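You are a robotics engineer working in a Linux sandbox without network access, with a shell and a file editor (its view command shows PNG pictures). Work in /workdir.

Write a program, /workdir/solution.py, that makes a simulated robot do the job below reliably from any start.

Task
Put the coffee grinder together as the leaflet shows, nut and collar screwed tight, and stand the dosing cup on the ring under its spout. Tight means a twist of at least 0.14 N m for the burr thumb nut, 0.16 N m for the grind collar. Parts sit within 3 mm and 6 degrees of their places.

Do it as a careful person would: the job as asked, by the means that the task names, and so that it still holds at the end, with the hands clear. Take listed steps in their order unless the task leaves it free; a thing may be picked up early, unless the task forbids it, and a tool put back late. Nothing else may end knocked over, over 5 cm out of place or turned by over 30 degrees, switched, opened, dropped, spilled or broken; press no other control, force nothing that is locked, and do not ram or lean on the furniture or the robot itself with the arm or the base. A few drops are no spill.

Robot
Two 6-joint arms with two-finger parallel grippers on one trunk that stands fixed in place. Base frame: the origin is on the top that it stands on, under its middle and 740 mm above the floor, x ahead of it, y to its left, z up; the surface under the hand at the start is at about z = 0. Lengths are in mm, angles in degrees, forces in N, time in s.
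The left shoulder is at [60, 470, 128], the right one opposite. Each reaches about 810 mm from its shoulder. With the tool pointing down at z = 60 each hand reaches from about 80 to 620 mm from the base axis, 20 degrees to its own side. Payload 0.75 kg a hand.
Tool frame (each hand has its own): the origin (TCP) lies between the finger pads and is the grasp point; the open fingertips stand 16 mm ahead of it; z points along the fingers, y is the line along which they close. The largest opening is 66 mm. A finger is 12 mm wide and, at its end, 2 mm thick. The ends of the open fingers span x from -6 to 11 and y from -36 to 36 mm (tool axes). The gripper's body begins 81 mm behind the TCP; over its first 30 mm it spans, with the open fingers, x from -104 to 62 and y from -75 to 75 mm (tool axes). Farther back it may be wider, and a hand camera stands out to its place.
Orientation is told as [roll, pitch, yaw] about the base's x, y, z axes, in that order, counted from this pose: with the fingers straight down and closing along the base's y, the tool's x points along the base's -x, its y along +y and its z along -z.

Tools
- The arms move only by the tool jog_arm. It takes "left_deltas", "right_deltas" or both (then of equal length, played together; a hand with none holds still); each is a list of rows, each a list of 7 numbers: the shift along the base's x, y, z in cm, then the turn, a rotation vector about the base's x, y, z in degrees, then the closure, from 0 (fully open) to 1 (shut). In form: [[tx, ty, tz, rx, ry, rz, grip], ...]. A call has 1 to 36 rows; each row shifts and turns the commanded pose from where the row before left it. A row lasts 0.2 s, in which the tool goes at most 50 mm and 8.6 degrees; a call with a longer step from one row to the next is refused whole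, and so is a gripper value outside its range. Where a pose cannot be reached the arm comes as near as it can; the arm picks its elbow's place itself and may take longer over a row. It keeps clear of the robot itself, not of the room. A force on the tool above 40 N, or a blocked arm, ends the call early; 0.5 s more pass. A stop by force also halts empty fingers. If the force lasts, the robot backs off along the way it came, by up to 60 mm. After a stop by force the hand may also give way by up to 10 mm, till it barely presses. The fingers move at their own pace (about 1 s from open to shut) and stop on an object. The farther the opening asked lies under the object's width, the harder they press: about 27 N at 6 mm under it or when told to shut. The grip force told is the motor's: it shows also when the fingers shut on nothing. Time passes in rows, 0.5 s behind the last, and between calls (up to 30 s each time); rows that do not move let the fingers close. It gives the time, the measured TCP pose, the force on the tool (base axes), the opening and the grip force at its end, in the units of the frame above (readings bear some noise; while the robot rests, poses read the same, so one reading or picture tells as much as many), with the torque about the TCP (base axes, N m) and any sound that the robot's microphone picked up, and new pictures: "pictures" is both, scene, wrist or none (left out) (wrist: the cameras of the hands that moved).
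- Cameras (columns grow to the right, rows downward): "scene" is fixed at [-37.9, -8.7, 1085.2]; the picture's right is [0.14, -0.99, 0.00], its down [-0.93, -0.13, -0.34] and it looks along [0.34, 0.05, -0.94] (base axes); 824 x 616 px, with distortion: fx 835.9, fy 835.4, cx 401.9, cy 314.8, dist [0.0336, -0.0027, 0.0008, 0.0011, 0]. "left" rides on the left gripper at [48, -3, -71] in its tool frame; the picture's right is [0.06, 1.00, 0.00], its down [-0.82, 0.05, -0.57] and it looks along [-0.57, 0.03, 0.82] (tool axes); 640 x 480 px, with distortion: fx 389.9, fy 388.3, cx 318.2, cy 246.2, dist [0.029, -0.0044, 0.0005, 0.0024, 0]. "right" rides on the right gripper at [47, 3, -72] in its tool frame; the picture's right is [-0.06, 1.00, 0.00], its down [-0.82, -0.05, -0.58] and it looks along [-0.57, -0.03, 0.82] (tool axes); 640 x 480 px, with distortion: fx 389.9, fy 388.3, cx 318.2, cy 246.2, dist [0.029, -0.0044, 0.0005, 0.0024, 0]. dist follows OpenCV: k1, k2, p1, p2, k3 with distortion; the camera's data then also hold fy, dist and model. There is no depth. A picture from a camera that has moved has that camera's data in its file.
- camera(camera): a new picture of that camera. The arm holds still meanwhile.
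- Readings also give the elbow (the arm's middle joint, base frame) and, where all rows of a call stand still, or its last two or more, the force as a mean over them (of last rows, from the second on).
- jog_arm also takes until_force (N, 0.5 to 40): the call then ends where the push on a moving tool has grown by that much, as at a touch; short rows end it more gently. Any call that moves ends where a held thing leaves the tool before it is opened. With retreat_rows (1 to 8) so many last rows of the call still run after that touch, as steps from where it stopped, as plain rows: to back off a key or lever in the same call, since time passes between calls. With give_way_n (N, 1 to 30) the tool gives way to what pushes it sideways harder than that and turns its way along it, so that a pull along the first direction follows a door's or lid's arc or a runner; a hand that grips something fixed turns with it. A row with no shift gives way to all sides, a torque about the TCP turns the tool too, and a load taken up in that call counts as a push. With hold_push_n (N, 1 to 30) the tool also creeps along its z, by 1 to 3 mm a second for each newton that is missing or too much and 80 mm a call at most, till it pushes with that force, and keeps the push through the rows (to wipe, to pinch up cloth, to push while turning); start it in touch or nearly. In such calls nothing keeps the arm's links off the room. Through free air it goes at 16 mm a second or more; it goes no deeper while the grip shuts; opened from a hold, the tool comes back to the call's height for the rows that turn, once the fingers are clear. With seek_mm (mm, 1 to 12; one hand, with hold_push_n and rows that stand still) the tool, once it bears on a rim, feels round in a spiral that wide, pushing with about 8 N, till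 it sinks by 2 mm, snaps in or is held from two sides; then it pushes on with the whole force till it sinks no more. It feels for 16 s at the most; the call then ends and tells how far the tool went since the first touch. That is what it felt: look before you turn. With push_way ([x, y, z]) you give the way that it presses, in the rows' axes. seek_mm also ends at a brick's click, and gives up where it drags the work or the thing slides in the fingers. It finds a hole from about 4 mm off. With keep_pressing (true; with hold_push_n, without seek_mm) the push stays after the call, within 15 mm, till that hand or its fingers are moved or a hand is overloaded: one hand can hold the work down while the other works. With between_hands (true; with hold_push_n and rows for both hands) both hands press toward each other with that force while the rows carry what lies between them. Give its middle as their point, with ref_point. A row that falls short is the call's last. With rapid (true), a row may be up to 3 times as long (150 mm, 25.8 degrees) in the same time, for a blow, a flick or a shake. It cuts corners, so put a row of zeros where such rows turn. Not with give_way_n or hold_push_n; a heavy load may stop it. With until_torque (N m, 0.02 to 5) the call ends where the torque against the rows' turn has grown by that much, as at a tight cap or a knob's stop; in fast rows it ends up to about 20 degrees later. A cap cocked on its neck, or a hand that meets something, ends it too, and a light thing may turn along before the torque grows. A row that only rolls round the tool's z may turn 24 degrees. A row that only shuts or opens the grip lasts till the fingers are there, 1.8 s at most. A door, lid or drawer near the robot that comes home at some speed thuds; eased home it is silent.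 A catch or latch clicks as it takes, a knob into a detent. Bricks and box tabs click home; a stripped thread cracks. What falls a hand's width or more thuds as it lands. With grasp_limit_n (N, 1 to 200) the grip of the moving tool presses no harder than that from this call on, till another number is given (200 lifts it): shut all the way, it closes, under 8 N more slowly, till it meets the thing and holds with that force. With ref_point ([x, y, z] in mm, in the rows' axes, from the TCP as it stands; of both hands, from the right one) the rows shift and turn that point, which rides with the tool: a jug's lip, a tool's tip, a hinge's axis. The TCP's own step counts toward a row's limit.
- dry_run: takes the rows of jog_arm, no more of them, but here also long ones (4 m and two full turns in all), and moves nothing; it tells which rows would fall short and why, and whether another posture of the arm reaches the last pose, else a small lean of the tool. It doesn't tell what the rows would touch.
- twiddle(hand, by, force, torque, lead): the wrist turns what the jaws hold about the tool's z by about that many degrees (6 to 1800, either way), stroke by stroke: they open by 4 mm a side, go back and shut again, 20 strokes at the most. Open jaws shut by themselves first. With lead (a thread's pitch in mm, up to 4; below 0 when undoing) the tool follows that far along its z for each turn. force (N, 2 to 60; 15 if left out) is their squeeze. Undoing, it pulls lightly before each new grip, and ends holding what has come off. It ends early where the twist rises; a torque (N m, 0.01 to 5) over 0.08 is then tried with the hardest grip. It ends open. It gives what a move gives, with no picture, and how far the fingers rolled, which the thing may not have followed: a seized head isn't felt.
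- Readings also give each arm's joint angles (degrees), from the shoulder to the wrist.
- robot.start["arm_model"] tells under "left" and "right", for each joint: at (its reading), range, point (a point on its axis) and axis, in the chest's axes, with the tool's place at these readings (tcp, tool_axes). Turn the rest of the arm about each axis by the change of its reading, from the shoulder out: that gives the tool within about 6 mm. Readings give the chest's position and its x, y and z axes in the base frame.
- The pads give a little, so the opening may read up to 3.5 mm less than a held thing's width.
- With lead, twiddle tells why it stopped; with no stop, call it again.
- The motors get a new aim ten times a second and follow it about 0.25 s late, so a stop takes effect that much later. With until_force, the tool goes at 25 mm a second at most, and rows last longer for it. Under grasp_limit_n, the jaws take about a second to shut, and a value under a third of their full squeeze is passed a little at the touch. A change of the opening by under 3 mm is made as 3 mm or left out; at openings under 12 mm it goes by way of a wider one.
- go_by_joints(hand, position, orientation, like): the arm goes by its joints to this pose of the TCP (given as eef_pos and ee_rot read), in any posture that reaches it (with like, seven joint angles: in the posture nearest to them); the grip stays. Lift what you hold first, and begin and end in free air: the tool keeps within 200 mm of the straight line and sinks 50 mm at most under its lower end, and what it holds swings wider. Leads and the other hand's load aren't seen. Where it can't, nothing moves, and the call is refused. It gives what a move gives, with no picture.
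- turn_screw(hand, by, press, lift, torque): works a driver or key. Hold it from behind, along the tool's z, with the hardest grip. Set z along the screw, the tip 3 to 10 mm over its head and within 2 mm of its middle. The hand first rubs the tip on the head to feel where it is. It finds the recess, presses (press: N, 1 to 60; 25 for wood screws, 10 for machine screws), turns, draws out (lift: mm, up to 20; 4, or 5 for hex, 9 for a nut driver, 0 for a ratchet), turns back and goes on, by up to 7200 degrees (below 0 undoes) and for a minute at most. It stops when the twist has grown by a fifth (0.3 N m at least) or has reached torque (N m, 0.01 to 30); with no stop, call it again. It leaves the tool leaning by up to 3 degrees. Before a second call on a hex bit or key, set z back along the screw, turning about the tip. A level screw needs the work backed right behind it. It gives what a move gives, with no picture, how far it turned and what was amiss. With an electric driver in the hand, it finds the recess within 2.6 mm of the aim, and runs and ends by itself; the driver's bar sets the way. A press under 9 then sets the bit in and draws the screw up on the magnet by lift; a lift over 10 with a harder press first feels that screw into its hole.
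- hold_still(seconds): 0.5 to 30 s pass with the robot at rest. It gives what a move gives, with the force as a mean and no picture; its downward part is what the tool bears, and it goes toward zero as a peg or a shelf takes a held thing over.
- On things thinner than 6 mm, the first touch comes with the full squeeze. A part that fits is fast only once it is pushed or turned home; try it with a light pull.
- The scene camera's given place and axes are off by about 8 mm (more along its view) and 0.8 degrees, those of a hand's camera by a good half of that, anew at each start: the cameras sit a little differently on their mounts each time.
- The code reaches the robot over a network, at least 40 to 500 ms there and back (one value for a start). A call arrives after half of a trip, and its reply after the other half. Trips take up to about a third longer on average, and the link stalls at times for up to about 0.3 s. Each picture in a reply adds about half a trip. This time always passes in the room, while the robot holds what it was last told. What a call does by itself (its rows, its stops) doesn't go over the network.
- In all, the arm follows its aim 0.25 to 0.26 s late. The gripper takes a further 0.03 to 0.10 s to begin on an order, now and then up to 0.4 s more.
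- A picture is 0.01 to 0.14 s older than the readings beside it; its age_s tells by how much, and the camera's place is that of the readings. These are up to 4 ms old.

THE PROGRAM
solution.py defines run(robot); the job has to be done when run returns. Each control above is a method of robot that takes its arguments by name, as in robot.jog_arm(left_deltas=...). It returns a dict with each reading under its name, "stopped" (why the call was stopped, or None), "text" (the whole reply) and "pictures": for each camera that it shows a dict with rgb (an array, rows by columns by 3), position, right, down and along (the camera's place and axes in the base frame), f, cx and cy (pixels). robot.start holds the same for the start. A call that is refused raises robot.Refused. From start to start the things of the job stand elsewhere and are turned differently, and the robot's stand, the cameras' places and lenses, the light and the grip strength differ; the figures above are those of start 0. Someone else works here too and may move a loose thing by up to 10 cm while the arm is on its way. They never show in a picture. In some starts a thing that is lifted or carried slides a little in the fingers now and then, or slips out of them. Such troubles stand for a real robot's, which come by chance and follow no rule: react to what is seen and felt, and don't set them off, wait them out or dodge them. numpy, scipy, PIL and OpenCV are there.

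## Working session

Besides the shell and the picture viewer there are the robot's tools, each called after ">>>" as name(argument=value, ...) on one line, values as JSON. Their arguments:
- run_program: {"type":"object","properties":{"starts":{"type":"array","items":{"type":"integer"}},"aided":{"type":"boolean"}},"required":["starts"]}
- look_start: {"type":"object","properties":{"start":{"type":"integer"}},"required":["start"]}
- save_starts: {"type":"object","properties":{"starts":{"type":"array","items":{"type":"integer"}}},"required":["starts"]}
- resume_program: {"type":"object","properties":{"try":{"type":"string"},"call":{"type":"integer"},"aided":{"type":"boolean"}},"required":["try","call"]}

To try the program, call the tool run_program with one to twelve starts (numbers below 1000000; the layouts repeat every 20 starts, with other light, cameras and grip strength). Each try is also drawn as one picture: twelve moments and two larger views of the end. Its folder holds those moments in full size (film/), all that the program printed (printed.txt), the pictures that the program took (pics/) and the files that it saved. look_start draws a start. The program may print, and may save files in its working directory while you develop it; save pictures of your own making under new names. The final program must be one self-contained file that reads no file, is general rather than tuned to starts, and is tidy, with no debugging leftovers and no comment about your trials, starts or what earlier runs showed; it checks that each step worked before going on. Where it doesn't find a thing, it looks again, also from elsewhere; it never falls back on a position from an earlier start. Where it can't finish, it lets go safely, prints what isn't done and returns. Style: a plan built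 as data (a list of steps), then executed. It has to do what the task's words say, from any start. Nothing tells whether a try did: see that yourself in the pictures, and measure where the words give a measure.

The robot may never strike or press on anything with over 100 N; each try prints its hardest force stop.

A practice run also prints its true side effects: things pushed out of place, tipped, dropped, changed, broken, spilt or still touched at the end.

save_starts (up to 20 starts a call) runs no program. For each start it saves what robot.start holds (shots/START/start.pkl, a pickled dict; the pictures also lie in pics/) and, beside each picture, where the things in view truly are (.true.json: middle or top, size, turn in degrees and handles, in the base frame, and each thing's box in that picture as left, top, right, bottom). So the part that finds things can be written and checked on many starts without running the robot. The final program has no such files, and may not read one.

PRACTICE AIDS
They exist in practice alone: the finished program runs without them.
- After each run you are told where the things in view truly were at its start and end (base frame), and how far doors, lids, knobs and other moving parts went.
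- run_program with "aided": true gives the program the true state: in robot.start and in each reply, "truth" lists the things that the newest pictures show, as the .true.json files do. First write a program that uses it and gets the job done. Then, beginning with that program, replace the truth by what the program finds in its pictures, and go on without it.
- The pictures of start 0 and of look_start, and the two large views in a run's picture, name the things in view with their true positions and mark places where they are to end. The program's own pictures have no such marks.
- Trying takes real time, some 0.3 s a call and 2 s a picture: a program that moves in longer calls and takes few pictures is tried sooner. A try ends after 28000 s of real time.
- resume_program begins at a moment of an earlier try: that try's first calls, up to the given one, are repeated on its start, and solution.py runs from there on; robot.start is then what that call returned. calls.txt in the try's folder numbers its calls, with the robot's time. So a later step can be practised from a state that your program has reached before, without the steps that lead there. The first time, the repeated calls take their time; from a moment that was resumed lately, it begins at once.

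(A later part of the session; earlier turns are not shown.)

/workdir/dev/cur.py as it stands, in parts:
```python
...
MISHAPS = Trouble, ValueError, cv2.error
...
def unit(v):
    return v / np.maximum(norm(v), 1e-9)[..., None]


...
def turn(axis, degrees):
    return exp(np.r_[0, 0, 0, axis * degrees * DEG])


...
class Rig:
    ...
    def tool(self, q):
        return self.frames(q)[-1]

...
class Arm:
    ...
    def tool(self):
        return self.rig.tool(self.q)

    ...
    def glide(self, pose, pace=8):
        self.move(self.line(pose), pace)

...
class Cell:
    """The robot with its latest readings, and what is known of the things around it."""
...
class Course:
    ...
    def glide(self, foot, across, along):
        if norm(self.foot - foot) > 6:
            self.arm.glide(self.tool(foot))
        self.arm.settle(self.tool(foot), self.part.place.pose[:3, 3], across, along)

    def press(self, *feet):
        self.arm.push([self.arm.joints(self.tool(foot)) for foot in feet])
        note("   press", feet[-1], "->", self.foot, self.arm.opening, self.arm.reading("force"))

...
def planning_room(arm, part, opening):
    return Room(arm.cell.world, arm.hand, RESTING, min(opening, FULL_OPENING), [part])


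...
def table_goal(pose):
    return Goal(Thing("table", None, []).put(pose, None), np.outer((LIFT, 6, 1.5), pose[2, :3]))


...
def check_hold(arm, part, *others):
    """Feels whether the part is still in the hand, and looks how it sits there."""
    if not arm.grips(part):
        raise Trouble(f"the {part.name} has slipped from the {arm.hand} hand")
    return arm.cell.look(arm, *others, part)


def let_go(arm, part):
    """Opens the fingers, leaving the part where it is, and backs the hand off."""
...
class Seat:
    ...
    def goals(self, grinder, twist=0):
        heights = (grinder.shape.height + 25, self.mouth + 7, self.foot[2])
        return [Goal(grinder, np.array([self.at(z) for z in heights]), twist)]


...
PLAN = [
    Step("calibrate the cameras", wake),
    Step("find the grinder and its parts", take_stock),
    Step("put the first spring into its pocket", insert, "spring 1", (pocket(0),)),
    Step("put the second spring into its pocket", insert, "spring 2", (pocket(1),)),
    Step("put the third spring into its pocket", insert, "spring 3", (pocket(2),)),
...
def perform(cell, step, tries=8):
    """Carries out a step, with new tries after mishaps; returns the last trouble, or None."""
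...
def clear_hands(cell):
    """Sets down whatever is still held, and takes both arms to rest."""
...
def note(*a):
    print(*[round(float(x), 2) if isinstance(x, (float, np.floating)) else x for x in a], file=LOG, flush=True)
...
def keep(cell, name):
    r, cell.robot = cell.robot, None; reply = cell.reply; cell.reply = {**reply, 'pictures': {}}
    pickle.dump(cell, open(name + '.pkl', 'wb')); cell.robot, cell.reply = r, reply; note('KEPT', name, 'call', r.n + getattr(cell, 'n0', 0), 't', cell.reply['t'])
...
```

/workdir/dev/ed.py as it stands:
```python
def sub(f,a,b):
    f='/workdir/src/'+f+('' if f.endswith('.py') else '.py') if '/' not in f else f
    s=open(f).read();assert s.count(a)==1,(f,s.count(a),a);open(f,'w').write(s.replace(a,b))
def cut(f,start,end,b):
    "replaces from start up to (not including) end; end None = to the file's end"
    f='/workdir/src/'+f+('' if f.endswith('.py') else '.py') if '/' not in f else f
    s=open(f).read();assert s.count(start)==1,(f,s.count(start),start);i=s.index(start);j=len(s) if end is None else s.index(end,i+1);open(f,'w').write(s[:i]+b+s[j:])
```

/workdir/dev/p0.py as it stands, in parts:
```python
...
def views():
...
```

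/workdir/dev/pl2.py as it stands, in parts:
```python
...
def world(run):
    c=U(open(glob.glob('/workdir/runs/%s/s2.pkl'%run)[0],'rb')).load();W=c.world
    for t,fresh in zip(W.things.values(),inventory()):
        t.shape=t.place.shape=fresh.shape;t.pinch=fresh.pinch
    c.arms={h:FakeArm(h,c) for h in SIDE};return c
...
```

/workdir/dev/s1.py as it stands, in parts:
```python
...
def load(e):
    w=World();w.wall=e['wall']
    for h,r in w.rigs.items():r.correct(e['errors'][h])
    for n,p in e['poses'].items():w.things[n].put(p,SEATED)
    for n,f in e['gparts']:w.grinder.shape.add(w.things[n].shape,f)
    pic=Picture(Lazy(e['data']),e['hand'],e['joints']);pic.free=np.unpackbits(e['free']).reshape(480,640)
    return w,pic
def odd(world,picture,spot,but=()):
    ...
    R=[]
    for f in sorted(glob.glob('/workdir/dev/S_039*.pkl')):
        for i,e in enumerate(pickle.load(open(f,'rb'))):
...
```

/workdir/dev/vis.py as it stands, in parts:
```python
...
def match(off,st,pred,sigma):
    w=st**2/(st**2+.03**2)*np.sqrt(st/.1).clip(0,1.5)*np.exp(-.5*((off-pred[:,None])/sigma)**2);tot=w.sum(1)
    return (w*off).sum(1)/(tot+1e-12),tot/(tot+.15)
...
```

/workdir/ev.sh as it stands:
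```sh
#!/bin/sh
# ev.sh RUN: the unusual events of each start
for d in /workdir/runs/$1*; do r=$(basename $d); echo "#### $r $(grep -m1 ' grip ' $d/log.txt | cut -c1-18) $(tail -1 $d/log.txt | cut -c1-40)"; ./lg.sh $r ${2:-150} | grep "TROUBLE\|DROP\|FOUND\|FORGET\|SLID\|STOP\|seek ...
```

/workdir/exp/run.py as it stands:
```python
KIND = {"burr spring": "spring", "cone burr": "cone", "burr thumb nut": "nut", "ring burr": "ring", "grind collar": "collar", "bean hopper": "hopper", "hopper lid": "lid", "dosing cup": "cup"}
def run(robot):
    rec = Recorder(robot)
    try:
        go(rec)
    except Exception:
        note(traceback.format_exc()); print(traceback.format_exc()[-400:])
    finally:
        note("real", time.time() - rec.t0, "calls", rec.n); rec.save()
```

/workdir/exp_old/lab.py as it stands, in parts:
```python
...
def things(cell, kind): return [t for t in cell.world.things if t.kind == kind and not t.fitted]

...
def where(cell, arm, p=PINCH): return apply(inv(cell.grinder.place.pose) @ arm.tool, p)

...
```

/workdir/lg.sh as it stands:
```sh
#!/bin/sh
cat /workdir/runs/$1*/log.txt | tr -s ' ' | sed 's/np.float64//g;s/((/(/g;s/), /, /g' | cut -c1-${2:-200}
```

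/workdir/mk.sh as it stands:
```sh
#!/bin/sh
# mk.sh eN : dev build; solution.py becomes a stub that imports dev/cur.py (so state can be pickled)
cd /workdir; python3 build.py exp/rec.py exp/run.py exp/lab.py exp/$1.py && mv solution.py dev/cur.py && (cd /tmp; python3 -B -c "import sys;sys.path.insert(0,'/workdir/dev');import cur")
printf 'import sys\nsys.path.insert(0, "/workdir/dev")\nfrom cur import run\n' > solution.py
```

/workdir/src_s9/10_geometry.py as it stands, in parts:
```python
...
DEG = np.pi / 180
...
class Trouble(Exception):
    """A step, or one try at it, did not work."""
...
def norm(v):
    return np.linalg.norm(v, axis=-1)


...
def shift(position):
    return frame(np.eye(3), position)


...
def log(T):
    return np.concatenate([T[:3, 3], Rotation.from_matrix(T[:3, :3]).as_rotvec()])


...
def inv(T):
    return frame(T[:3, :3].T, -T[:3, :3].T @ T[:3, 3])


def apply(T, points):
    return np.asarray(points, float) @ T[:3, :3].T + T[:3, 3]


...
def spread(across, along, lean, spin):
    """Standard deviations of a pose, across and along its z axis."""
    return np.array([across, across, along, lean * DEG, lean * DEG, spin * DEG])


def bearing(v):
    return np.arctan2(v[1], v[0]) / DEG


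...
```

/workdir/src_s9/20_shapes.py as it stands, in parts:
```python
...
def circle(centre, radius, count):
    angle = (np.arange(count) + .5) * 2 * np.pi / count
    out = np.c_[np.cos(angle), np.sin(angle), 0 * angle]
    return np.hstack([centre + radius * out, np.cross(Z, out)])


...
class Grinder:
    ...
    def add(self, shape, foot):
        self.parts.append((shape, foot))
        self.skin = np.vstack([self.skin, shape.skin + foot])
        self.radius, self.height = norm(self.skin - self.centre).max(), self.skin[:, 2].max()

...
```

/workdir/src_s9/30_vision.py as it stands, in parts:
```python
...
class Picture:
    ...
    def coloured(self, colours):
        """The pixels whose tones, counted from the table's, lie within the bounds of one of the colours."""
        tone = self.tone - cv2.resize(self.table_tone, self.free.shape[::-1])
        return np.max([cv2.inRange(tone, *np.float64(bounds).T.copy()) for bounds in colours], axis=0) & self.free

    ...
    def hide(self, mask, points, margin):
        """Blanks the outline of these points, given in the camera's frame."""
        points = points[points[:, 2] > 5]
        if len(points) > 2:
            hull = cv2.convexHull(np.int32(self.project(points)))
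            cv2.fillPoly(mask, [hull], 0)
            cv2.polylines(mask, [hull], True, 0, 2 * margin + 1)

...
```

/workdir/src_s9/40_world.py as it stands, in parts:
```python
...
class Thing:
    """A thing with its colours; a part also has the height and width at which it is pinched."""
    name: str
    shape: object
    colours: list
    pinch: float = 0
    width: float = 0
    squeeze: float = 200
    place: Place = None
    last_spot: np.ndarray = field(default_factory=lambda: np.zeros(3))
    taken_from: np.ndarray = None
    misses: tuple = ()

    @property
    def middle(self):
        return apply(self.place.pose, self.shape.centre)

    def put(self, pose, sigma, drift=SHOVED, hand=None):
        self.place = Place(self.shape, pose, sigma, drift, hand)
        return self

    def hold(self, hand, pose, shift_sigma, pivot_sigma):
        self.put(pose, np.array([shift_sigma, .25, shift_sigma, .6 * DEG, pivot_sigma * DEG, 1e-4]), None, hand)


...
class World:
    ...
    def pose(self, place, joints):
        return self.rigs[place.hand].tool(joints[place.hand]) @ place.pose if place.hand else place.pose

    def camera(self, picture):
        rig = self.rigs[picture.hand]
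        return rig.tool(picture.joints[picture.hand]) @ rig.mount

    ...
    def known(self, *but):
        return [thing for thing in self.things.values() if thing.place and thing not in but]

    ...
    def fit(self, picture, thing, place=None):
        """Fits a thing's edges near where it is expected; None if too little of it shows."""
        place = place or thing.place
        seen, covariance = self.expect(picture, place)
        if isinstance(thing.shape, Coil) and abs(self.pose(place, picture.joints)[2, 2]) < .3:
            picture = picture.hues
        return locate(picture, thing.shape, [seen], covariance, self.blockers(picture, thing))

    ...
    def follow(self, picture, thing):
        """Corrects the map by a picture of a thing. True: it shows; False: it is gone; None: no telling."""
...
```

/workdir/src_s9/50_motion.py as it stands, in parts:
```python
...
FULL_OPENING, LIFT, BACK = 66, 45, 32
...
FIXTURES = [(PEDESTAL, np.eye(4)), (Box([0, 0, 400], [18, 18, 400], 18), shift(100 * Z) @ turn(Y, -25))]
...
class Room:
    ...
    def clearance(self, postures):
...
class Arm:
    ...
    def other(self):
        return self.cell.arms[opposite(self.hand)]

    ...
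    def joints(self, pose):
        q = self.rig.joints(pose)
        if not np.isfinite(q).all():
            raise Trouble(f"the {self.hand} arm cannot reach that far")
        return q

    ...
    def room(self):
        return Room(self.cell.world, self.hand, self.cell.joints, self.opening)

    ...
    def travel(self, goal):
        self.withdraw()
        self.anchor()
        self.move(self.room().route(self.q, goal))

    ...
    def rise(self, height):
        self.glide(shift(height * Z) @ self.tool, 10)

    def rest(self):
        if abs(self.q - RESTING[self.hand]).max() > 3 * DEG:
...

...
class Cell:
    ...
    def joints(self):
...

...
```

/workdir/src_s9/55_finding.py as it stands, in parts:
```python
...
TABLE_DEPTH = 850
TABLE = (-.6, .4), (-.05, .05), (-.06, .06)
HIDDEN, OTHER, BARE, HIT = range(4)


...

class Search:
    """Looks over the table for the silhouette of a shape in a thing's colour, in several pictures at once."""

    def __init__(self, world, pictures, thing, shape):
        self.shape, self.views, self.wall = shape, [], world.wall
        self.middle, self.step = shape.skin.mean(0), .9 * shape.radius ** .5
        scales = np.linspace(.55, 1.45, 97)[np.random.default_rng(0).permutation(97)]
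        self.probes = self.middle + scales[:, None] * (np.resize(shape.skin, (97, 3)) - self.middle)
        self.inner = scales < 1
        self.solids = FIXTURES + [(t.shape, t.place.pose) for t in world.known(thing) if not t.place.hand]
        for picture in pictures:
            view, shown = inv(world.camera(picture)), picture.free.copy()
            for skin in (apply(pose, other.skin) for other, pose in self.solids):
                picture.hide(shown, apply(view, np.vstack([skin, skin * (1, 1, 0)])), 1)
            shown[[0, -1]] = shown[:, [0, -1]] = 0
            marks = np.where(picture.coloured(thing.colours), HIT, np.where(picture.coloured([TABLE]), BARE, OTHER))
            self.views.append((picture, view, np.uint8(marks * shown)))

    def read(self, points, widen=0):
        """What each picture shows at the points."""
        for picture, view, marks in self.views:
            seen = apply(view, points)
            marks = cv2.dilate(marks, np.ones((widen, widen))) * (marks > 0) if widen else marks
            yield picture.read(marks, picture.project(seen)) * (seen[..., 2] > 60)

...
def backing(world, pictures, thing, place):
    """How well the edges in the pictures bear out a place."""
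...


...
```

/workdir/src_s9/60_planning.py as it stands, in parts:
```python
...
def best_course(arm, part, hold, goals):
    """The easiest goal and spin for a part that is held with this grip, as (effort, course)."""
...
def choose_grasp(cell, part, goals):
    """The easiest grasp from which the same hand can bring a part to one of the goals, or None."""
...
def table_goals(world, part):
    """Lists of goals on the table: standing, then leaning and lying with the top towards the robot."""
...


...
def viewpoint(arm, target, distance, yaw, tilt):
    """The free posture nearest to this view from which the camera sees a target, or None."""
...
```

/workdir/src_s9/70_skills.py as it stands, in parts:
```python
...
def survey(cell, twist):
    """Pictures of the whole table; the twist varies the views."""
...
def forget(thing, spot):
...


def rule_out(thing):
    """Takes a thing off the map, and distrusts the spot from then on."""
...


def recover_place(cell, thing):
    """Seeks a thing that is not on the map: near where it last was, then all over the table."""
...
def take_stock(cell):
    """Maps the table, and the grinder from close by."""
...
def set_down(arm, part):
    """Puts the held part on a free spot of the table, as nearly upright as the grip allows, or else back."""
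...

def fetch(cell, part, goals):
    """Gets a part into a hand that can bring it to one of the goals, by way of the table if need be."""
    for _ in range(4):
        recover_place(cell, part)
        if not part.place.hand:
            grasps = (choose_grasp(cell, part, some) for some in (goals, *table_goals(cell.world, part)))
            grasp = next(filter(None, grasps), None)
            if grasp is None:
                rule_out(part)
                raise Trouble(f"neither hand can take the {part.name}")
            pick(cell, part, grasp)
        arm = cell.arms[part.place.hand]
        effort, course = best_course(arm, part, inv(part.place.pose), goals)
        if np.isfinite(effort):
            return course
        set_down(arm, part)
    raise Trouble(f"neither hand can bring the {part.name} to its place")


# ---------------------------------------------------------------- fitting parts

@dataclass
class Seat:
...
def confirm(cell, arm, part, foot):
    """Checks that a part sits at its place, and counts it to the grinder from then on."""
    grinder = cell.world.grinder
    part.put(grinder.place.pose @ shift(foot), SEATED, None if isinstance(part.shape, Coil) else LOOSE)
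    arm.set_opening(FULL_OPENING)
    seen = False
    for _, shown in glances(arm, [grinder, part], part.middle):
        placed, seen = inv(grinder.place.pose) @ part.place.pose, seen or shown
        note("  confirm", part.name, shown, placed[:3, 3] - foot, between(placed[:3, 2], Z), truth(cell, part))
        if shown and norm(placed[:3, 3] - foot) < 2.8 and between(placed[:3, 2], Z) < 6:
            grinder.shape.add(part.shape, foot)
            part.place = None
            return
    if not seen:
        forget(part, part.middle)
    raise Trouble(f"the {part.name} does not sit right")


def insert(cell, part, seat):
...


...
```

View /workdir/pics/a.png

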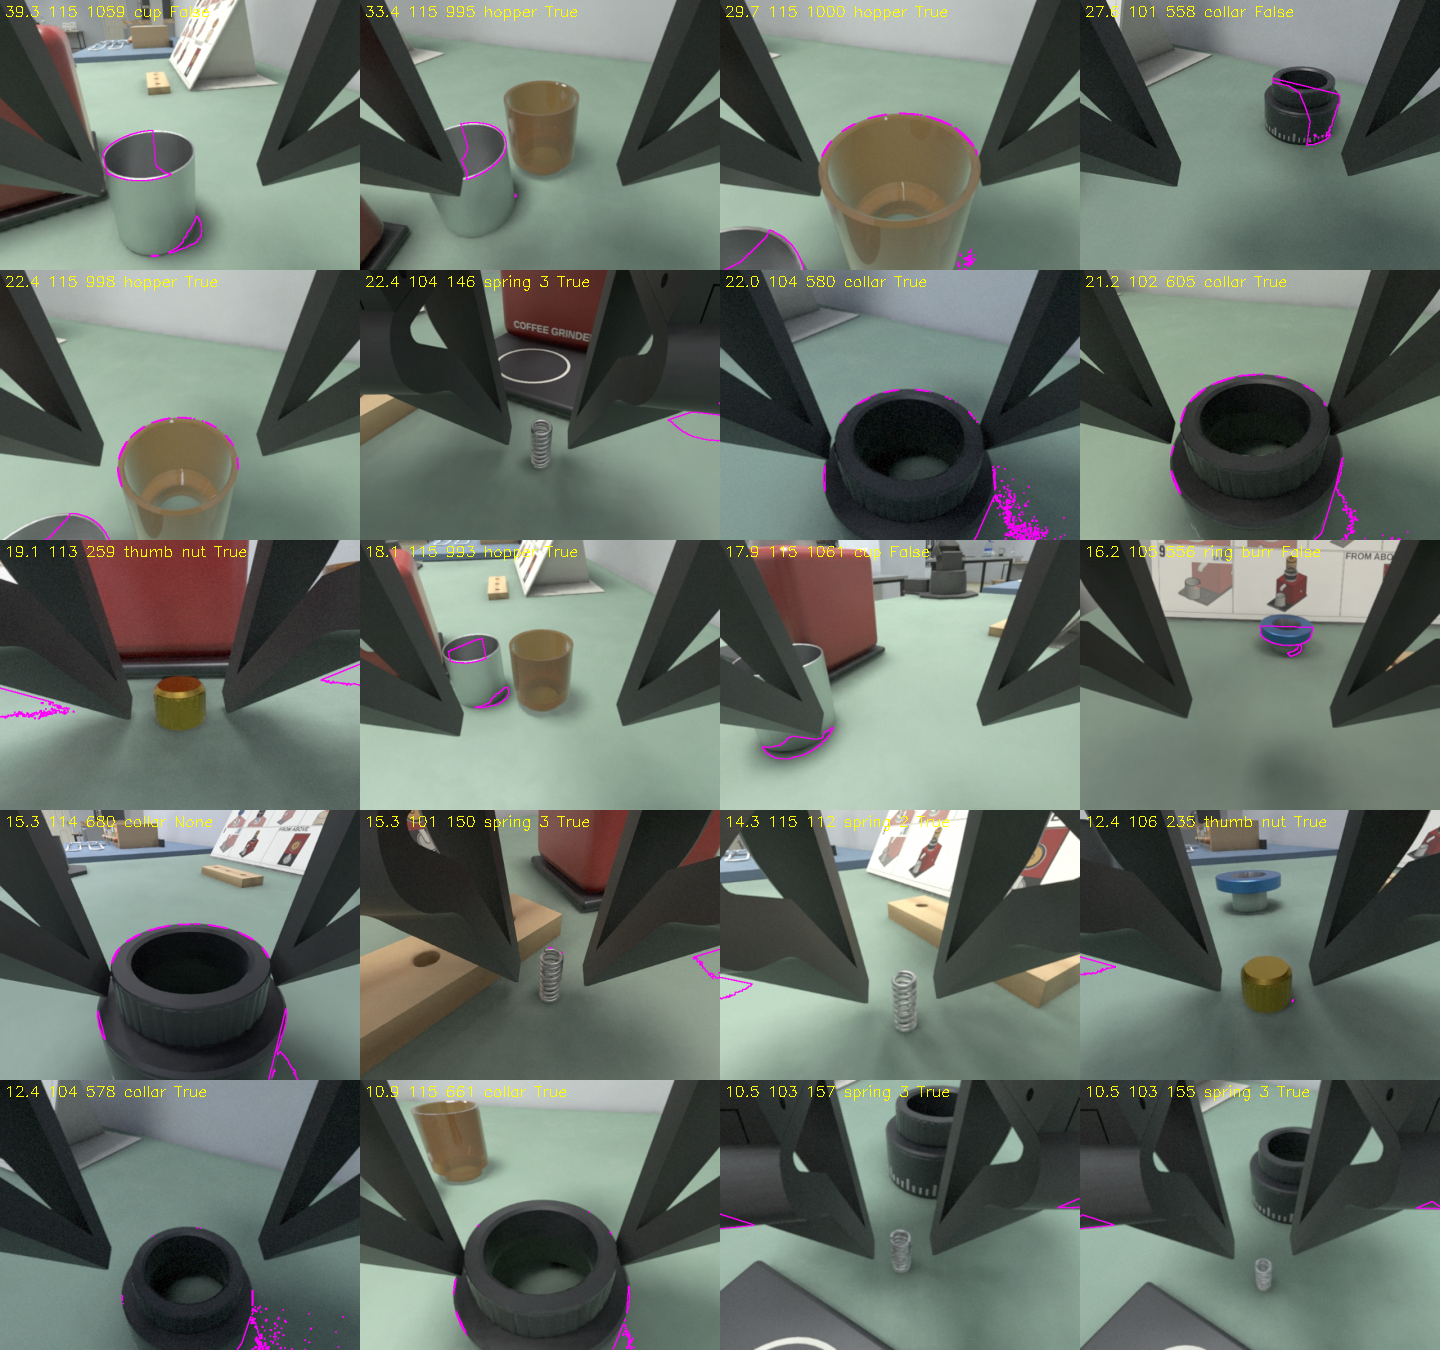

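```bash
cd /workdir; cat > dev/s2.py <<'E'
import s1
from s1 import *
B=[((-1.2,.8),(-.06,.1),(-.07,.07)),((-1.2,.8),(-.075,.1),(-.08,.08)),((-.9,.7),(-.07,.1),(-.08,.08))]
R=[];N=[];t0=time.time()
for f in sorted(glob.glob('/workdir/dev/S_039*.pkl')):
    for i,e in enumerate(pickle.load(open(f,'rb'))):
        if not e['view']:continue
        w,pic=load(e);t=w.things[e['name']];r=[]
        w.covariance=w.covariance*.01
        for b in B:
            s1.BAREC=b;m=odd(w,pic,t.middle);r.append(round(float(cv2.distanceTransform(np.pad(m,1),cv2.DIST_L2,3).max()),1))
        R.append((r,f[-7:-4],e['n'],e['name'],e['shown']))
        for o in w.known(t):
            if o.width and norm(o.middle-t.middle)<220:
                o.put(o.place.pose,spread(2,.2,.2,.01));fit=w.fit(pic,o)
                if fit:
                    s1.BAREC=B[1];m=odd(w,pic,t.middle,[o])
                    N.append((round(fit.support,2),fit.count,f[-7:-4],e['n'],o.name,round(float(cv2.distanceTransform(np.pad(m,1),cv2.DIST_L2,3).max()),1),round(norm(o.middle-t.middle))))
print(time.time()-t0,len(R))
for r in sorted(R,key=lambda r:-max(r[0]))[:26]:print(r)
print(len(N))
for n in sorted(N)[:30]:print(n)
for k in ('spring','cone','thumb','ring','collar','hopper','lid','cup'):print(k,sorted(n[5] for n in N if n[4].startswith(k) and n[6]<150 and n[1]>25))
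E
python3 dev/s2.py
```

```text
17.213995695114136 268
([39.2, 33.4, 38.9], '115', 1059, 'cup', False)
([32.9, 32.9, 32.9], '115', 995, 'hopper', True)
([18.1, 17.6, 17.8], '115', 993, 'hopper', True)
([10.7, 9.8, 17.4], '101', 558, 'collar', False)
([16.2, 16.2, 16.2], '105', 556, 'ring burr', False)
([6.7, 5.7, 5.7], '100', 68, 'spring 1', True)
([6.6, 4.6, 6.0], '100', 102, 'spring 2', True)
([5.7, 4.8, 5.1], '100', 66, 'spring 1', True)
([1.0, 1.0, 5.5], '115', 1061, 'cup', False)
([5.1, 4.6, 5.1], '104', 918, 'hopper', True)
([3.8, 3.8, 3.8], '104', 541, 'ring burr', True)
([3.8, 3.8, 3.8], '110', 625, 'collar', True)
([3.7, 3.7, 3.7], '100', 1103, 'hopper', True)
([2.7, 1.4, 1.9], '101', 522, 'ring burr', True)
([2.7, 2.7, 2.7], '104', 175, 'cone burr', True)
([2.7, 2.7, 2.7], '105', 609, 'collar', True)
([2.7, 1.9, 1.9], '117', 249, 'cone burr', True)
([2.3, 1.9, 1.9], '105', 219, 'thumb nut', True)
([2.3, 2.3, 2.3], '110', 171, 'spring 3', True)
([2.3, 1.4, 2.3], '114', 630, 'ring burr', True)
([2.3, 2.3, 2.3], '115', 104, 'spring 2', True)
([1.9, 1.9, 1.9], '100', 1101, 'hopper', True)
([1.9, 1.9, 1.9], '106', 1024, 'hopper', True)
([1.9, 1.0, 1.0], '114', 199, 'spring 3', True)
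([1.4, 1.4, 1.4], '101', 66, 'spring 1', True)
([1.4, 1.0, 1.0], '104', 573, 'collar', True)
194
(np.float64(0.02), 17, '115', 217, 'cup', 1.0, 156)
(np.float64(0.05), 25, '100', 68, 'thumb nut', 5.7, 77)
(np.float64(0.05), 47, '115', 995, 'cup', 40.0, 106)
(np.float64(0.12), 105, '115', 219, 'cup', 0.0, 156)
(np.float64(0.13), 39, '113', 107, 'spring 3', 0.0, 101)
(np.float64(0.13), 99, '115', 993, 'cup', 18.1, 106)
(np.float64(0.16), 24, '103', 105, 'spring 3', 1.0, 181)
(np.float64(0.18), 35, '113', 105, 'spring 3', 0.0, 101)
(np.float64(0.3), 29, '113', 133, 'spring 3', 0.0, 189)
(np.float64(0.42), 21, '101', 66, 'ring burr', 1.4, 121)
(np.float64(0.5), 117, '103', 235, 'cup', 48.7, 78)
(np.float64(0.51), 117, '103', 233, 'cup', 53.4, 78)
(np.float64(0.52), 17, '113', 251, 'ring burr', 1.0, 155)
(np.float64(0.52), 20, '110', 625, 'lid', 10.5, 185)
(np.float64(0.52), 29, '103', 105, 'ring burr', 1.0, 196)
(np.float64(0.53), 12, '117', 1054, 'lid', 0.0, 197)
(np.float64(0.55), 116, '103', 105, 'cup', 62.9, 110)
(np.float64(0.56), 97, '105', 607, 'hopper', 71.6, 150)
(np.float64(0.56), 114, '103', 685, 'cup', 56.3, 130)
(np.float64(0.57), 20, '110', 975, 'lid', 11.5, 149)
(np.float64(0.57), 33, '101', 961, 'lid', 7.0, 106)
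(np.float64(0.59), 52, '100', 1101, 'cup', 69.7, 145)
(np.float64(0.61), 32, '114', 673, 'cup', 13.0, 139)
(np.float64(0.61), 88, '115', 654, 'lid', 39.2, 122)
(np.float64(0.62), 17, '113', 133, 'cup', 0.0, 116)
(np.float64(0.62), 25, '101', 1033, 'cup', 0.0, 138)
(np.float64(0.62), 57, '102', 927, 'cup', 38.3, 128)
(np.float64(0.63), 94, '117', 110, 'cone burr', 14.3, 114)
(np.float64(0.63), 101, '113', 131, 'cup', 73.5, 116)
(np.float64(0.64), 21, '104', 173, 'lid', 2.9, 122)
spring [0.0, 0.0, 2.7, 2.9, 2.9, 3.7, 3.7, 3.8, 4.2, 4.6, 4.6, 4.8, 5.1, 5.7, 5.7, 5.7, 6.4, 8.1, 8.6, 9.0]
cone [0.0, 0.0, 0.0, 1.0, 2.9, 8.5, 9.0, 14.3]
thumb [2.9, 5.6, 8.6, 13.4, 14.3, 14.3, 14.3, 15.3, 15.3, 15.3, 17.2, 17.2, 17.2, 18.1, 18.1, 22.4, 23.3, 24.8, 25.8, 29.6, 30.4, 30.6, 31.5, 36.6]
ring [3.8, 3.8, 4.6, 6.7, 10.5, 13.8, 16.2, 17.2, 19.0, 20.1, 20.1, 21.0, 22.0, 22.7, 22.9, 25.7, 26.7, 32.0, 38.2]
collar [1.9, 2.3, 4.2, 4.6, 4.8, 5.1, 12.3, 18.1]
hopper [0.0, 2.3, 11.9, 25.2]
lid [7.0, 10.0, 11.3, 12.8, 15.3, 24.8, 26.6, 27.6, 30.6, 39.2, 39.2, 43.9, 47.9, 62.1, 64.9, 66.7]
cup [0.0, 0.0, 0.0, 0.0, 0.0, 0.0, 1.0, 1.0, 1.0, 9.4, 13.0, 18.1, 38.3, 40.0, 48.7, 53.4, 56.3, 62.9, 69.7, 73.5]
```

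```bash
cd /workdir; python3 - <<'E'
import re,glob,collections
D=collections.defaultdict(list);F=collections.defaultdict(list)
for f in sorted(glob.glob('runs/039*/log.txt')):
    c=collections.defaultdict(list)
    for l in open(f):
        if l.startswith('MAP'):break
        m=re.match(r'\s+([a-z ]+?\d?) (-?[\d.]+) \[.*\] \[.*\] (-?[\d.]+) (\d+)',l)
        if m:c[m[1]].append((float(m[3]),float(m[3])-float(m[2])/2))
    for k,v in c.items():
        v.sort(reverse=True);D[k].append(round(v[0][1],2))
        if not k.startswith('spring') or k=='spring 3':F[k]+=[round(x[1],2) for x in v[1:2]]
for k in D:print(k,sorted(D[k]),'| others',sorted(F[k])[-6:])
E
grep -n "def view" -B42 -A10 src/70_skills.py | sed -n 1,5p; sed -n 40,66p src/80_plan.py
```

```text
leaflet [0.81, 0.81, 0.82, 0.82, 0.83, 0.84, 0.84, 0.84, 0.84, 0.85, 0.85, 0.85] | others [0.13, 0.27]
ring burr [0.76, 0.77, 0.78, 0.78, 0.78, 0.78, 0.79, 0.79, 0.79, 0.8, 0.8, 0.81] | others []
collar [0.73, 0.73, 0.73, 0.74, 0.75, 0.76, 0.76, 0.76, 0.76, 0.76, 0.77, 0.78] | others []
lid [0.67, 0.68, 0.68, 0.68, 0.69, 0.69, 0.7, 0.72, 0.72, 0.73, 0.73, 0.74] | others []
spring block [0.78, 0.79, 0.79, 0.79, 0.8, 0.8, 0.8, 0.8, 0.8, 0.81, 0.81, 0.81] | others []
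hopper [0.61, 0.63, 0.64, 0.65, 0.65, 0.67, 0.68, 0.68, 0.68, 0.69, 0.7, 0.72] | others []
cup [0.62, 0.65, 0.66, 0.68, 0.68, 0.68, 0.69, 0.7, 0.7, 0.7, 0.71, 0.76] | others []
thumb nut [0.64, 0.76, 0.76, 0.79, 0.79, 0.79, 0.79, 0.79, 0.79, 0.79, 0.79, 0.8] | others []
cone burr [0.74, 0.75, 0.77, 0.77, 0.77, 0.78, 0.78, 0.78, 0.8, 0.8, 0.81, 0.82] | others []
spring 1 [0.66, 0.67, 0.68, 0.7, 0.7, 0.71, 0.71, 0.71, 0.72, 0.72, 0.73, 0.73] | others []
spring 2 [0.63, 0.66, 0.66, 0.67, 0.69, 0.69, 0.7, 0.7, 0.7, 0.71, 0.71, 0.73] | others []
spring 3 [0.58, 0.62, 0.62, 0.65, 0.66, 0.66, 0.66, 0.67, 0.68, 0.71, 0.73] | others [0.54, 0.54, 0.59, 0.59]
47-    for arm in cell.arms.values():
48-        heading = bearing(spot - arm.rig.shoulder)
49-        for turned in (-60, 0, 60) if norm(spot - arm.rig.shoulder) < 400 + distance * 1.2 else ():
50-            arm.other.rest()
51-            q = viewpoint(arm, spot * (1, 1, 0), distance, heading + turned, 0)
    for arm in cell.arms.values():
        part = arm.load
        if part and not arm.grips(part):
            forget(part, apply(arm.tool, PINCH))
            arm.set_opening(FULL_OPENING)


def perform(cell, step, tries=8):
    """Carries out a step, with new tries after mishaps; returns the last trouble, or None."""
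    part = [cell.world.things[step.part]] if step.part else []
    for attempt in range(tries):
        try:
            note("==", step.task, "t", cell.reply["t"])
            regain(cell)
            for arm in cell.arms.values():
                if arm.load and attempt % 3 == 2:
                    set_down(arm, arm.load)
            if part:
                recover_place(cell, cell.world.grinder)
            step.skill(cell, *part, *step.details)
            return None
        except MISHAPS as trouble:
            note("TROUBLE", trouble, "" if isinstance(trouble, Trouble) else traceback.format_exc())
            last = trouble
    return last
```

```bash
cd /workdir; python3 - <<'E'
import sys;sys.path.insert(0,'dev')
from ed import *
# finding
sub('55_finding','''TABLE = (-.6, .4), (-.05, .05), (-.06, .06)
''','''TABLE = (-.6, .4), (-.05, .05), (-.06, .06)
TABLE_IN_ANY_LIGHT = (-1.2, .8), (-.06, .1), (-.07, .07)
''')
sub('55_finding','''class Search:
''','''def solids(world, *but):
    return FIXTURES + [(thing.shape, thing.place.pose) for thing in world.known(*but) if not thing.place.hand]


def uncovered(picture, view, covers):
    """The pixels that none of the (shape, pose) pairs covers."""
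    shown = picture.free.copy()
    for skin in (apply(pose, shape.skin) for shape, pose in covers):
        picture.hide(shown, apply(view, np.vstack([skin, skin * (1, 1, 0)])), 1)
    shown[[0, -1]] = shown[:, [0, -1]] = 0
    return shown


class Search:
''')
cut('55_finding','''        self.solids = FIXTURES + [''','''    def read(''','''        self.solids = solids(world, thing)
        for picture in pictures:
            view = inv(world.camera(picture))
            marks = np.where(picture.coloured(thing.colours), HIT, np.where(picture.coloured([TABLE]), BARE, OTHER))
            self.views.append((picture, view, np.uint8(marks * uncovered(picture, view, self.solids))))

''')
s=open('src/55_finding.py').read()
s=s.rstrip('\n')+'''


def on_table(world):
    """The small things that are loose on the table."""
    return [thing for thing in world.known() if not thing.place.hand and thing.middle[2] < 60]


def neighbours(world, part, within):
    others = sorted(on_table(world), key=lambda thing: norm(thing.middle - part.middle))
    return [other for other in others if other is not part and norm(other.middle - part.middle) < within]


def disturbed(world, picture, part):
    """Whether a picture shows that a part's neighbour is gone, or something where the table should be bare."""
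    fits = [world.fit(picture, other) for other in neighbours(world, part, 220)]
    around = np.vstack([circle(part.middle, radius, 36)[:, :3] for radius in (85, 170)])
    around = np.clip(around, (world.wall - TABLE_DEPTH + 60, -560, 0), (world.wall - 40, 560, 0))
    view, far = inv(world.camera(picture)), np.ones_like(picture.free)
    picture.hide(far, apply(view, around), 0)
    strange = uncovered(picture, view, solids(world)) > far | picture.coloured([TABLE_IN_ANY_LIGHT])
    return (any(fit and fit.support < .25 and fit.count > 40 for fit in fits)
            or cv2.erode(np.uint8(strange), np.ones((12, 12))).any())


'''
open('src/55_finding.py','w').write(s)
E
head -c 300 src/60_planning.py; git diff --no-index --stat src_s9 src | cat; tail -c 200 src_s9/55_finding.py | cat -A | tail -4; sed -n 40,150p src/70_skills.py
```

```text
# ---------------------------------------------------------------- choosing postures

PINCH = np.array([3, 0, 13.5])
TILTS = (18, 28, 8, 36, 44, 52, 62, 70, -10, -22, -32)
FALLEN_TILTS = (18, 28, 36, 44, 52, 62, 75, 90, 118, 128, -28, -44, -52, -62, -90, -128)
SPINS = np.arange(0, 360, 4)
SPUN = n    if verdicts:$
        thing.place = max(verdicts, key=itemgetter(0))[1]$
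        sight_in_all(world, pictures, thing)$
    return bool(verdicts)$
        arm.rest()
    return pictures


def pictures_around(cell, spot, distance):
    """Pictures of the table around a spot, from several sides."""
    pictures = []
    for arm in cell.arms.values():
        heading = bearing(spot - arm.rig.shoulder)
        for turned in (-60, 0, 60) if norm(spot - arm.rig.shoulder) < 400 + distance * 1.2 else ():
            arm.other.rest()
            q = viewpoint(arm, spot * (1, 1, 0), distance, heading + turned, 0)
            if q is not None:
                arm.travel(q)
                pictures.append(cell.picture(arm))
    return pictures


def forget(thing, spot):
    note("  FORGET", thing.name, spot)
    thing.place, thing.last_spot = None, spot


def rule_out(thing):
    """Takes a thing off the map, and distrusts the spot from then on."""
    thing.misses += (thing.middle,)
    forget(thing, thing.middle)


def recover_place(cell, thing):
    """Seeks a thing that is not on the map: near where it last was, then all over the table."""
    if thing.place:
        return
    last = thing.last_spot
    searches = [(partial(pictures_around, cell, last, 330), 180)] * bool(last.any())
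    searches += [(partial(survey, cell, twist), 1000) for twist in (20, -25)]
    for search, within in searches:
        pictures = search()
        for _ in range(3):
            if not find(cell.world, pictures, thing, last, within):
                break
            spot = thing.middle
            if find(cell.world, pictures_around(cell, spot, 190 + thing.shape.radius), thing, spot, 40):
                note("  FOUND", thing.name, thing.middle, thing.place.pose[:3, 2], truth(cell, thing))
                return
            thing.misses += (spot,)
    raise Trouble(f"the {thing.name} is nowhere to be seen")


def view(arm, things, target, distance, yaw, tilt):
    """Looks at things from near this view; tells for each whether it shows."""
    q = viewpoint(arm, target, distance, yaw, tilt)
    if q is None:
        return [None] * len(things)
    arm.travel(q)
    return arm.cell.look(arm, *things)


def take_stock(cell):
    """Maps the table, and the grinder from close by."""
    world = cell.world
    pictures = survey(cell, 0)
    if not find(world, pictures, world.grinder):
        pictures += survey(cell, 20)
    for thing in world.things.values():
        if not thing.place:
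            find(world, pictures, thing)
    if not world.grinder.place:
        raise Trouble("the grinder is nowhere to be seen")
    find_wall(world, pictures)
    note("MAP", world.wall, [(t.name, t.place and t.place.pose[:2, 3].round()) for t in world.things.values()])
    del pictures
    for thing in world.things.values():
        if thing.width:
            recover_place(cell, thing)
    for arm in cell.arms.values():
        arm.other.rest()
        for turned, distance, tilt in ((-45, 260, 20), (45, 260, 20), (0, 230, 40)):
            target = apply(world.grinder.place.pose, Grinder.SEAT * Z)
            view(arm, [world.grinder], target, distance, bearing(target - arm.rig.shoulder) + turned, tilt)


# ---------------------------------------------------------------- taking and setting down

def pick(cell, part, grasp):
    arm = grasp.arm
    arm.other.rest()
    arm.set_opening(FULL_OPENING)
    pose, fallen = grasp.on(part), not upright(part.place.pose)
    hover = shift(4 * fallen * Z)
    yaw, tilt = bearing(pose[:3, 1]) - 90, np.arcsin(pose[2, 0]) / -DEG
    side = np.sign((bearing(part.middle - arm.rig.shoulder) - yaw + 180) % 360 - 179.9)
    shown = [view(arm, [part], part.middle, distance + part.width / 2, yaw + side * turned, max(tilt, 0))[0]
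             for turned, distance in ((55, 190), (0, 160))]
    there = any(shown) and shown[-1] is not False
    if there:
        arm.set_opening(part.width + 18)
        arm.approach(grasp.on(part))
        there = cell.look(arm, part) != [False]
    if there:
        arm.glide(hover @ grasp.on(part))
        cell.look(arm, part)
        arm.settle(hover @ grasp.on(part), PINCH, .7, 1)
        if fallen:
            arm.push([arm.joints(grasp.on(part))])
        arm.set_opening(0, grasp_limit_n=part.squeeze)
        note("  grip", arm.opening, arm.reading("gripper_force"), truth(cell, part))
    if not (there and arm.grips(part)):
        arm.set_opening(part.width + 18)
        arm.withdraw()
        rule_out(part)bash: git: command not found
```

```bash
cd /workdir; python3 - <<'E'
import sys;sys.path.insert(0,'dev')
from ed import *
s=open('src/55_finding.py').read();open('src/55_finding.py','w').write(s.rstrip('\n')+'\n')
cut('70_skills','def pictures_around(','def forget(','''def picture_from(arm, target, distance, yaw, tilt):
    """A picture of a target from near this view, or None if the arm finds no such view."""
    q = viewpoint(arm, target, distance, yaw, tilt)
    if q is None:
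        return None
    arm.travel(q)
    return arm.cell.picture(arm)


def view(arm, things, target, distance, yaw, tilt):
    """Looks at things from near this view; tells for each whether it shows."""
    picture = picture_from(arm, target, distance, yaw, tilt)
    return [picture and arm.cell.world.follow(picture, thing) for thing in things]


def pictures_around(cell, spot, distance):
    """Pictures of the table around a spot, from several sides."""
    pictures = []
    for arm in cell.arms.values():
        heading = bearing(spot - arm.rig.shoulder)
        for turned in (-60, 0, 60) if norm(spot - arm.rig.shoulder) < 400 + distance * 1.2 else ():
            arm.other.rest()
            pictures.append(picture_from(arm, spot * (1, 1, 0), distance, heading + turned, 0))
    return list(filter(None, pictures))


''')
s=open('src/70_skills.py').read()
i=s.rindex('def view(');j=s.index('def take_stock(')
s=s[:i]+'''def review(cell):
    """Looks over the table again, and seeks the things that have been moved."""
    pictures = survey(cell, 0)
    for thing in on_table(cell.world):
        note("   backing", thing.name, backing(cell.world, pictures, thing, thing.place))
        if backing(cell.world, pictures, thing, thing.place) < .5:
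            forget(thing, thing.middle)
    for thing in cell.world.things.values():
        with suppress(Trouble):
            recover_place(cell, thing)


'''+s[j:]
open('src/70_skills.py','w').write(s)
sub('70_skills','''def pick(cell, part, grasp):
''','''def scout(cell, arm, part, distance, yaw, tilt):
    """Looks at a part and its surroundings before the hand goes nearer; tells whether the part shows."""
    picture = picture_from(arm, part.middle, distance + part.width / 2, yaw, tilt)
    shown = picture and cell.world.follow(picture, part)
    if picture and part.reviews < 2 and disturbed(cell.world, picture, part):
        note("DISTURBED", part.name, distance, "call", cell.robot.n)
        part.reviews += 1
        if arm.room().clearance(arm.rig.joints(shift(LIFT * Z) @ arm.tool))[0] > 15:
            arm.rise(LIFT)
        review(cell)
        raise Trouble(f"things have been moved near the {part.name}")
    return shown


def pick(cell, part, grasp):
''')
sub('70_skills','''    yaw, tilt = bearing(pose[:3, 1]) - 90, np.arcsin(pose[2, 0]) / -DEG
    side = np.sign((bearing(part.middle - arm.rig.shoulder) - yaw + 180) % 360 - 179.9)
    shown = [view(arm, [part], part.middle, distance + part.width / 2, yaw + side * turned, max(tilt, 0))[0]
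             for turned, distance in ((55, 190), (0, 160))]
    there = any(shown) and shown[-1] is not False
''','''    yaw, tilt = bearing(pose[:3, 1]) - 90, max(np.arcsin(pose[2, 0]) / -DEG, 0)
    side = np.sign((bearing(part.middle - arm.rig.shoulder) - yaw + 180) % 360 - 179.9)
    views = (300, yaw + 30 * side, 0), (190, yaw + 55 * side, tilt), (160, yaw, tilt)
    shown = [scout(cell, arm, part, *each) for each in views]
    there = any(shown[1:]) and shown[-1] is not False
''')
cut('70_skills','def fetch(','''

# ---------------------------------------------------------------- fitting''','''def make_room(cell, part):
    """Sets aside a part that crowds this one. If there is none, this one is likely not where it seemed."""
    for other in neighbours(cell.world, part, 110):
        grasp = other.width and choose_grasp(cell, other, next(table_goals(cell.world, other)))
        if grasp:
            note("MAKE ROOM", part.name, other.name)
            pick(cell, other, grasp)
            set_down(grasp.arm, other)
            return
    rule_out(part)
    raise Trouble(f"neither hand can take the {part.name}")


def fetch(cell, part, goals):
    """Gets a part into a hand that can bring it to one of the goals, by way of the table if need be."""
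    for _ in range(4):
        recover_place(cell, part)
        if not part.place.hand:
            grasps = (choose_grasp(cell, part, some) for some in (goals, *table_goals(cell.world, part)))
            grasp = next(filter(None, grasps), None)
            if grasp is None:
                make_room(cell, part)
                continue
            pick(cell, part, grasp)
        arm = cell.arms[part.place.hand]
        effort, course = best_course(arm, part, inv(part.place.pose), goals)
        if np.isfinite(effort):
            return course
        set_down(arm, part)
    raise Trouble(f"neither hand can bring the {part.name} to its place")
''')
sub('70_skills','''            grinder.shape.add(part.shape, foot)
            part.place = None
''','''            grinder.shape.add(part.shape, foot)
            del cell.world.things[part.name]
''')
sub('40_world','''    misses: tuple = ()
''','''    misses: tuple = ()
    reviews: int = 0
''')
sub('80_plan','tries=8','tries=9')
sub('80_plan','if arm.load and attempt % 3 == 2:','if arm.load and (arm.load not in part or attempt % 3 == 2):')
E
diff src_s9/70_skills.py src/70_skills.py | head -150; cat exp/topple.py; python3 build.py; cat > dev/s3.py <<'E'
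from s1 import *
t0=time.time();n=0
for f in sorted(glob.glob('/workdir/dev/S_039*.pkl')):
    for i,e in enumerate(pickle.load(open(f,'rb'))):
        if not e['view']:continue
        w,pic=load(e);t=w.things[e['name']];w.covariance=w.covariance*.01;n+=1
        for o in on_table(w):o.put(o.place.pose,spread(1.5,.2,.2,.01))
        if disturbed(w,pic,t):print(f[-7:-4],e['n'],e['name'],e['shown'],[(o.name,round(fit.support,2),fit.count) for o in neighbours(w,t,220) if (fit:=w.fit(pic,o))])
print(n,time.time()-t0)
E
python3 dev/s3.py
```

```text
43a44,58
> def picture_from(arm, target, distance, yaw, tilt):
>     """A picture of a target from near this view, or None if the arm finds no such view."""
>     q = viewpoint(arm, target, distance, yaw, tilt)
>     if q is None:
>         return None
>     arm.travel(q)
>     return arm.cell.picture(arm)
> 
> 
> def view(arm, things, target, distance, yaw, tilt):
>     """Looks at things from near this view; tells for each whether it shows."""
>     picture = picture_from(arm, target, distance, yaw, tilt)
>     return [picture and arm.cell.world.follow(picture, thing) for thing in things]
> 
> 
51,55c66,67
<             q = viewpoint(arm, spot * (1, 1, 0), distance, heading + turned, 0)
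<             if q is not None:
<                 arm.travel(q)
<                 pictures.append(cell.picture(arm))
<     return pictures
---
>             pictures.append(picture_from(arm, spot * (1, 1, 0), distance, heading + turned, 0))
>     return list(filter(None, pictures))
89,95c101,110
< def view(arm, things, target, distance, yaw, tilt):
<     """Looks at things from near this view; tells for each whether it shows."""
<     q = viewpoint(arm, target, distance, yaw, tilt)
<     if q is None:
<         return [None] * len(things)
<     arm.travel(q)
<     return arm.cell.look(arm, *things)
---
> def review(cell):
>     """Looks over the table again, and seeks the things that have been moved."""
>     pictures = survey(cell, 0)
>     for thing in on_table(cell.world):
>         note("   backing", thing.name, backing(cell.world, pictures, thing, thing.place))
>         if backing(cell.world, pictures, thing, thing.place) < .5:
>             forget(thing, thing.middle)
>     for thing in cell.world.things.values():
>         with suppress(Trouble):
>             recover_place(cell, thing)
123a139,152
> def scout(cell, arm, part, distance, yaw, tilt):
>     """Looks at a part and its surroundings before the hand goes nearer; tells whether the part shows."""
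>     picture = picture_from(arm, part.middle, distance + part.width / 2, yaw, tilt)
>     shown = picture and cell.world.follow(picture, part)
>     if picture and part.reviews < 2 and disturbed(cell.world, picture, part):
>         note("DISTURBED", part.name, distance, "call", cell.robot.n)
>         part.reviews += 1
>         if arm.room().clearance(arm.rig.joints(shift(LIFT * Z) @ arm.tool))[0] > 15:
>             arm.rise(LIFT)
>         review(cell)
>         raise Trouble(f"things have been moved near the {part.name}")
>     return shown
> 
> 
130c159
<     yaw, tilt = bearing(pose[:3, 1]) - 90, np.arcsin(pose[2, 0]) / -DEG
---
>     yaw, tilt = bearing(pose[:3, 1]) - 90, max(np.arcsin(pose[2, 0]) / -DEG, 0)
132,134c161,163
<     shown = [view(arm, [part], part.middle, distance + part.width / 2, yaw + side * turned, max(tilt, 0))[0]
<              for turned, distance in ((55, 190), (0, 160))]
<     there = any(shown) and shown[-1] is not False
---
>     views = (300, yaw + 30 * side, 0), (190, yaw + 55 * side, tilt), (160, yaw, tilt)
>     shown = [scout(cell, arm, part, *each) for each in views]
>     there = any(shown[1:]) and shown[-1] is not False
198a228,240
> def make_room(cell, part):
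>     """Sets aside a part that crowds this one. If there is none, this one is likely not where it seemed."""
>     for other in neighbours(cell.world, part, 110):
>         grasp = other.width and choose_grasp(cell, other, next(table_goals(cell.world, other)))
>         if grasp:
>             note("MAKE ROOM", part.name, other.name)
>             pick(cell, other, grasp)
>             set_down(grasp.arm, other)
>             return
>     rule_out(part)
>     raise Trouble(f"neither hand can take the {part.name}")
> 
> 
207,208c249,250
<                 rule_out(part)
<                 raise Trouble(f"neither hand can take the {part.name}")
---
>                 make_room(cell, part)
>                 continue
314c356
<             part.place = None
---
>             del cell.world.things[part.name]
# test harness: each part is let go once, tipped over, just after its first lift
DROPPED=set();_pick=pick
def pick(cell,part,grasp):
    _pick(cell,part,grasp);arm=grasp.arm
    if part.name in DROPPED:return
    DROPPED.add(part.name);dice=np.random.default_rng(int(abs(arm.q[0])*1e4));room=arm.room();low=apply(arm.tool@part.place.pose,part.shape.centre)
    for ang in [*dice.permutation([-65,65]),*dice.permutation([-50,50]),*dice.permutation([-35,35]),0]:
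        pose=shift(-15*Z)@shift(low)@turn(arm.tool[:3,1],ang)@shift(-low)@arm.tool
        try:path=arm.line(pose)
        except Trouble:continue
        if comfort(np.array(path)).min()>0 and room.clearance(path).min()>6:break
    arm.move(path,20);arm.set_opening(part.width+8);arm.play([arm.aim]*6);arm.withdraw();arm.set_opening(part.width-6)
    cell.call('camera',camera='scene');T=[(t['centre'],t['tilt']) for t in cell.reply.get('truth') or [] if KIND.get(t['name'])==KD(part) and norm(np.array(t['centre'][:2])-low[:2])<150]
    note('DROP',part.name,ang,low,T);keep(cell,'d'+part.name.replace(' ',''))
    raise Trouble('dropped')
def go(rec):
    cell=Cell(rec)
    for number,step in enumerate(PLAN):
        trouble=perform(cell,step)
        if trouble:
            print("Not done",step.task,trouble)
            if step.part and 'spring' in step.part:clear_hands(cell);continue
            break
    else:print("done")
    clear_hands(cell)
100 102 spring 2 True [('thumb nut', np.float64(0.85), 90), ('spring block', np.float64(0.79), 15)]
101 558 collar False []
105 556 ring burr False []
115 219 thumb nut True [('ring burr', np.float64(0.75), 156), ('cup', np.float64(0.12), 105)]
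115 993 hopper True [('cup', np.float64(0.13), 100)]
115 995 hopper True [('cup', np.float64(0.05), 47)]
115 1059 cup False []
268 17.244786500930786
```

```bash
cd /workdir; cat > exp/crowd.py <<'E'
# test harness: before some steps a later part is stood right beside the step's part, and the map keeps its old place
def crowd(cell,part,other,dice):
    old=other.place;room=planning_room(cell.arms['left'],other,60);goals=[]
    for a in dice.permutation(np.arange(0,360,45)):
        p=part.middle*(1,1,0)+(part.shape.widest+other.shape.widest+5)*turn(Z,a)[:3,0]
        if room.distance(other.shape.skin+p).min()>3:goals.append(table_goal(shift(p)))
    for g in goals:
        if choose_grasp(cell,other,[g]):break
    else:return
    course=fetch(cell,other,[g]);arm=course.arm;high,low,spot=course.way
    arm.travel(arm.joints(course.tool(high)));check_hold(arm,other);course.glide(low,1,1.5);course.press(spot-4*unit(low));let_go(arm,other)
    other.put(shift(other.place.pose[:3,3]*(1,1,0)),spread(3,.2,.2,.01));arm.rest()
    note('DROP crowd',other.name,other.middle,'beside',part.name,part.middle,'old',old.pose[:3,3]);other.place=old;keep(cell,'c'+part.name.replace(' ',''))
def go(rec):
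    cell=Cell(rec);seed=int(abs(cell.arms['left'].q[0])*1e4);dice=np.random.default_rng(seed);T=cell.world.things
    by=dict(zip(['spring 1','spring 3','cone burr','thumb nut','ring burr'],dice.permutation(['cup','hopper','collar','lid']).tolist()+['cup']))
    for number,step in enumerate(PLAN):
        if step.part in by:
            try:crowd(cell,T[step.part],T[by[step.part]],dice)
            except MISHAPS as t:note('TROUBLE in harness',t)
        trouble=perform(cell,step)
        if trouble:print("Not done",step.task,trouble);break
    else:print("done")
    clear_hands(cell)
E
sed -i 's/TROUBLE\\|DROP/TROUBLE\\|DISTURBED\\|MAKE ROOM\\|DROP/' ev.sh; ./mk.sh crowd; cp dev/cur.py dev/cur41.py
```

```text
(no output)
```

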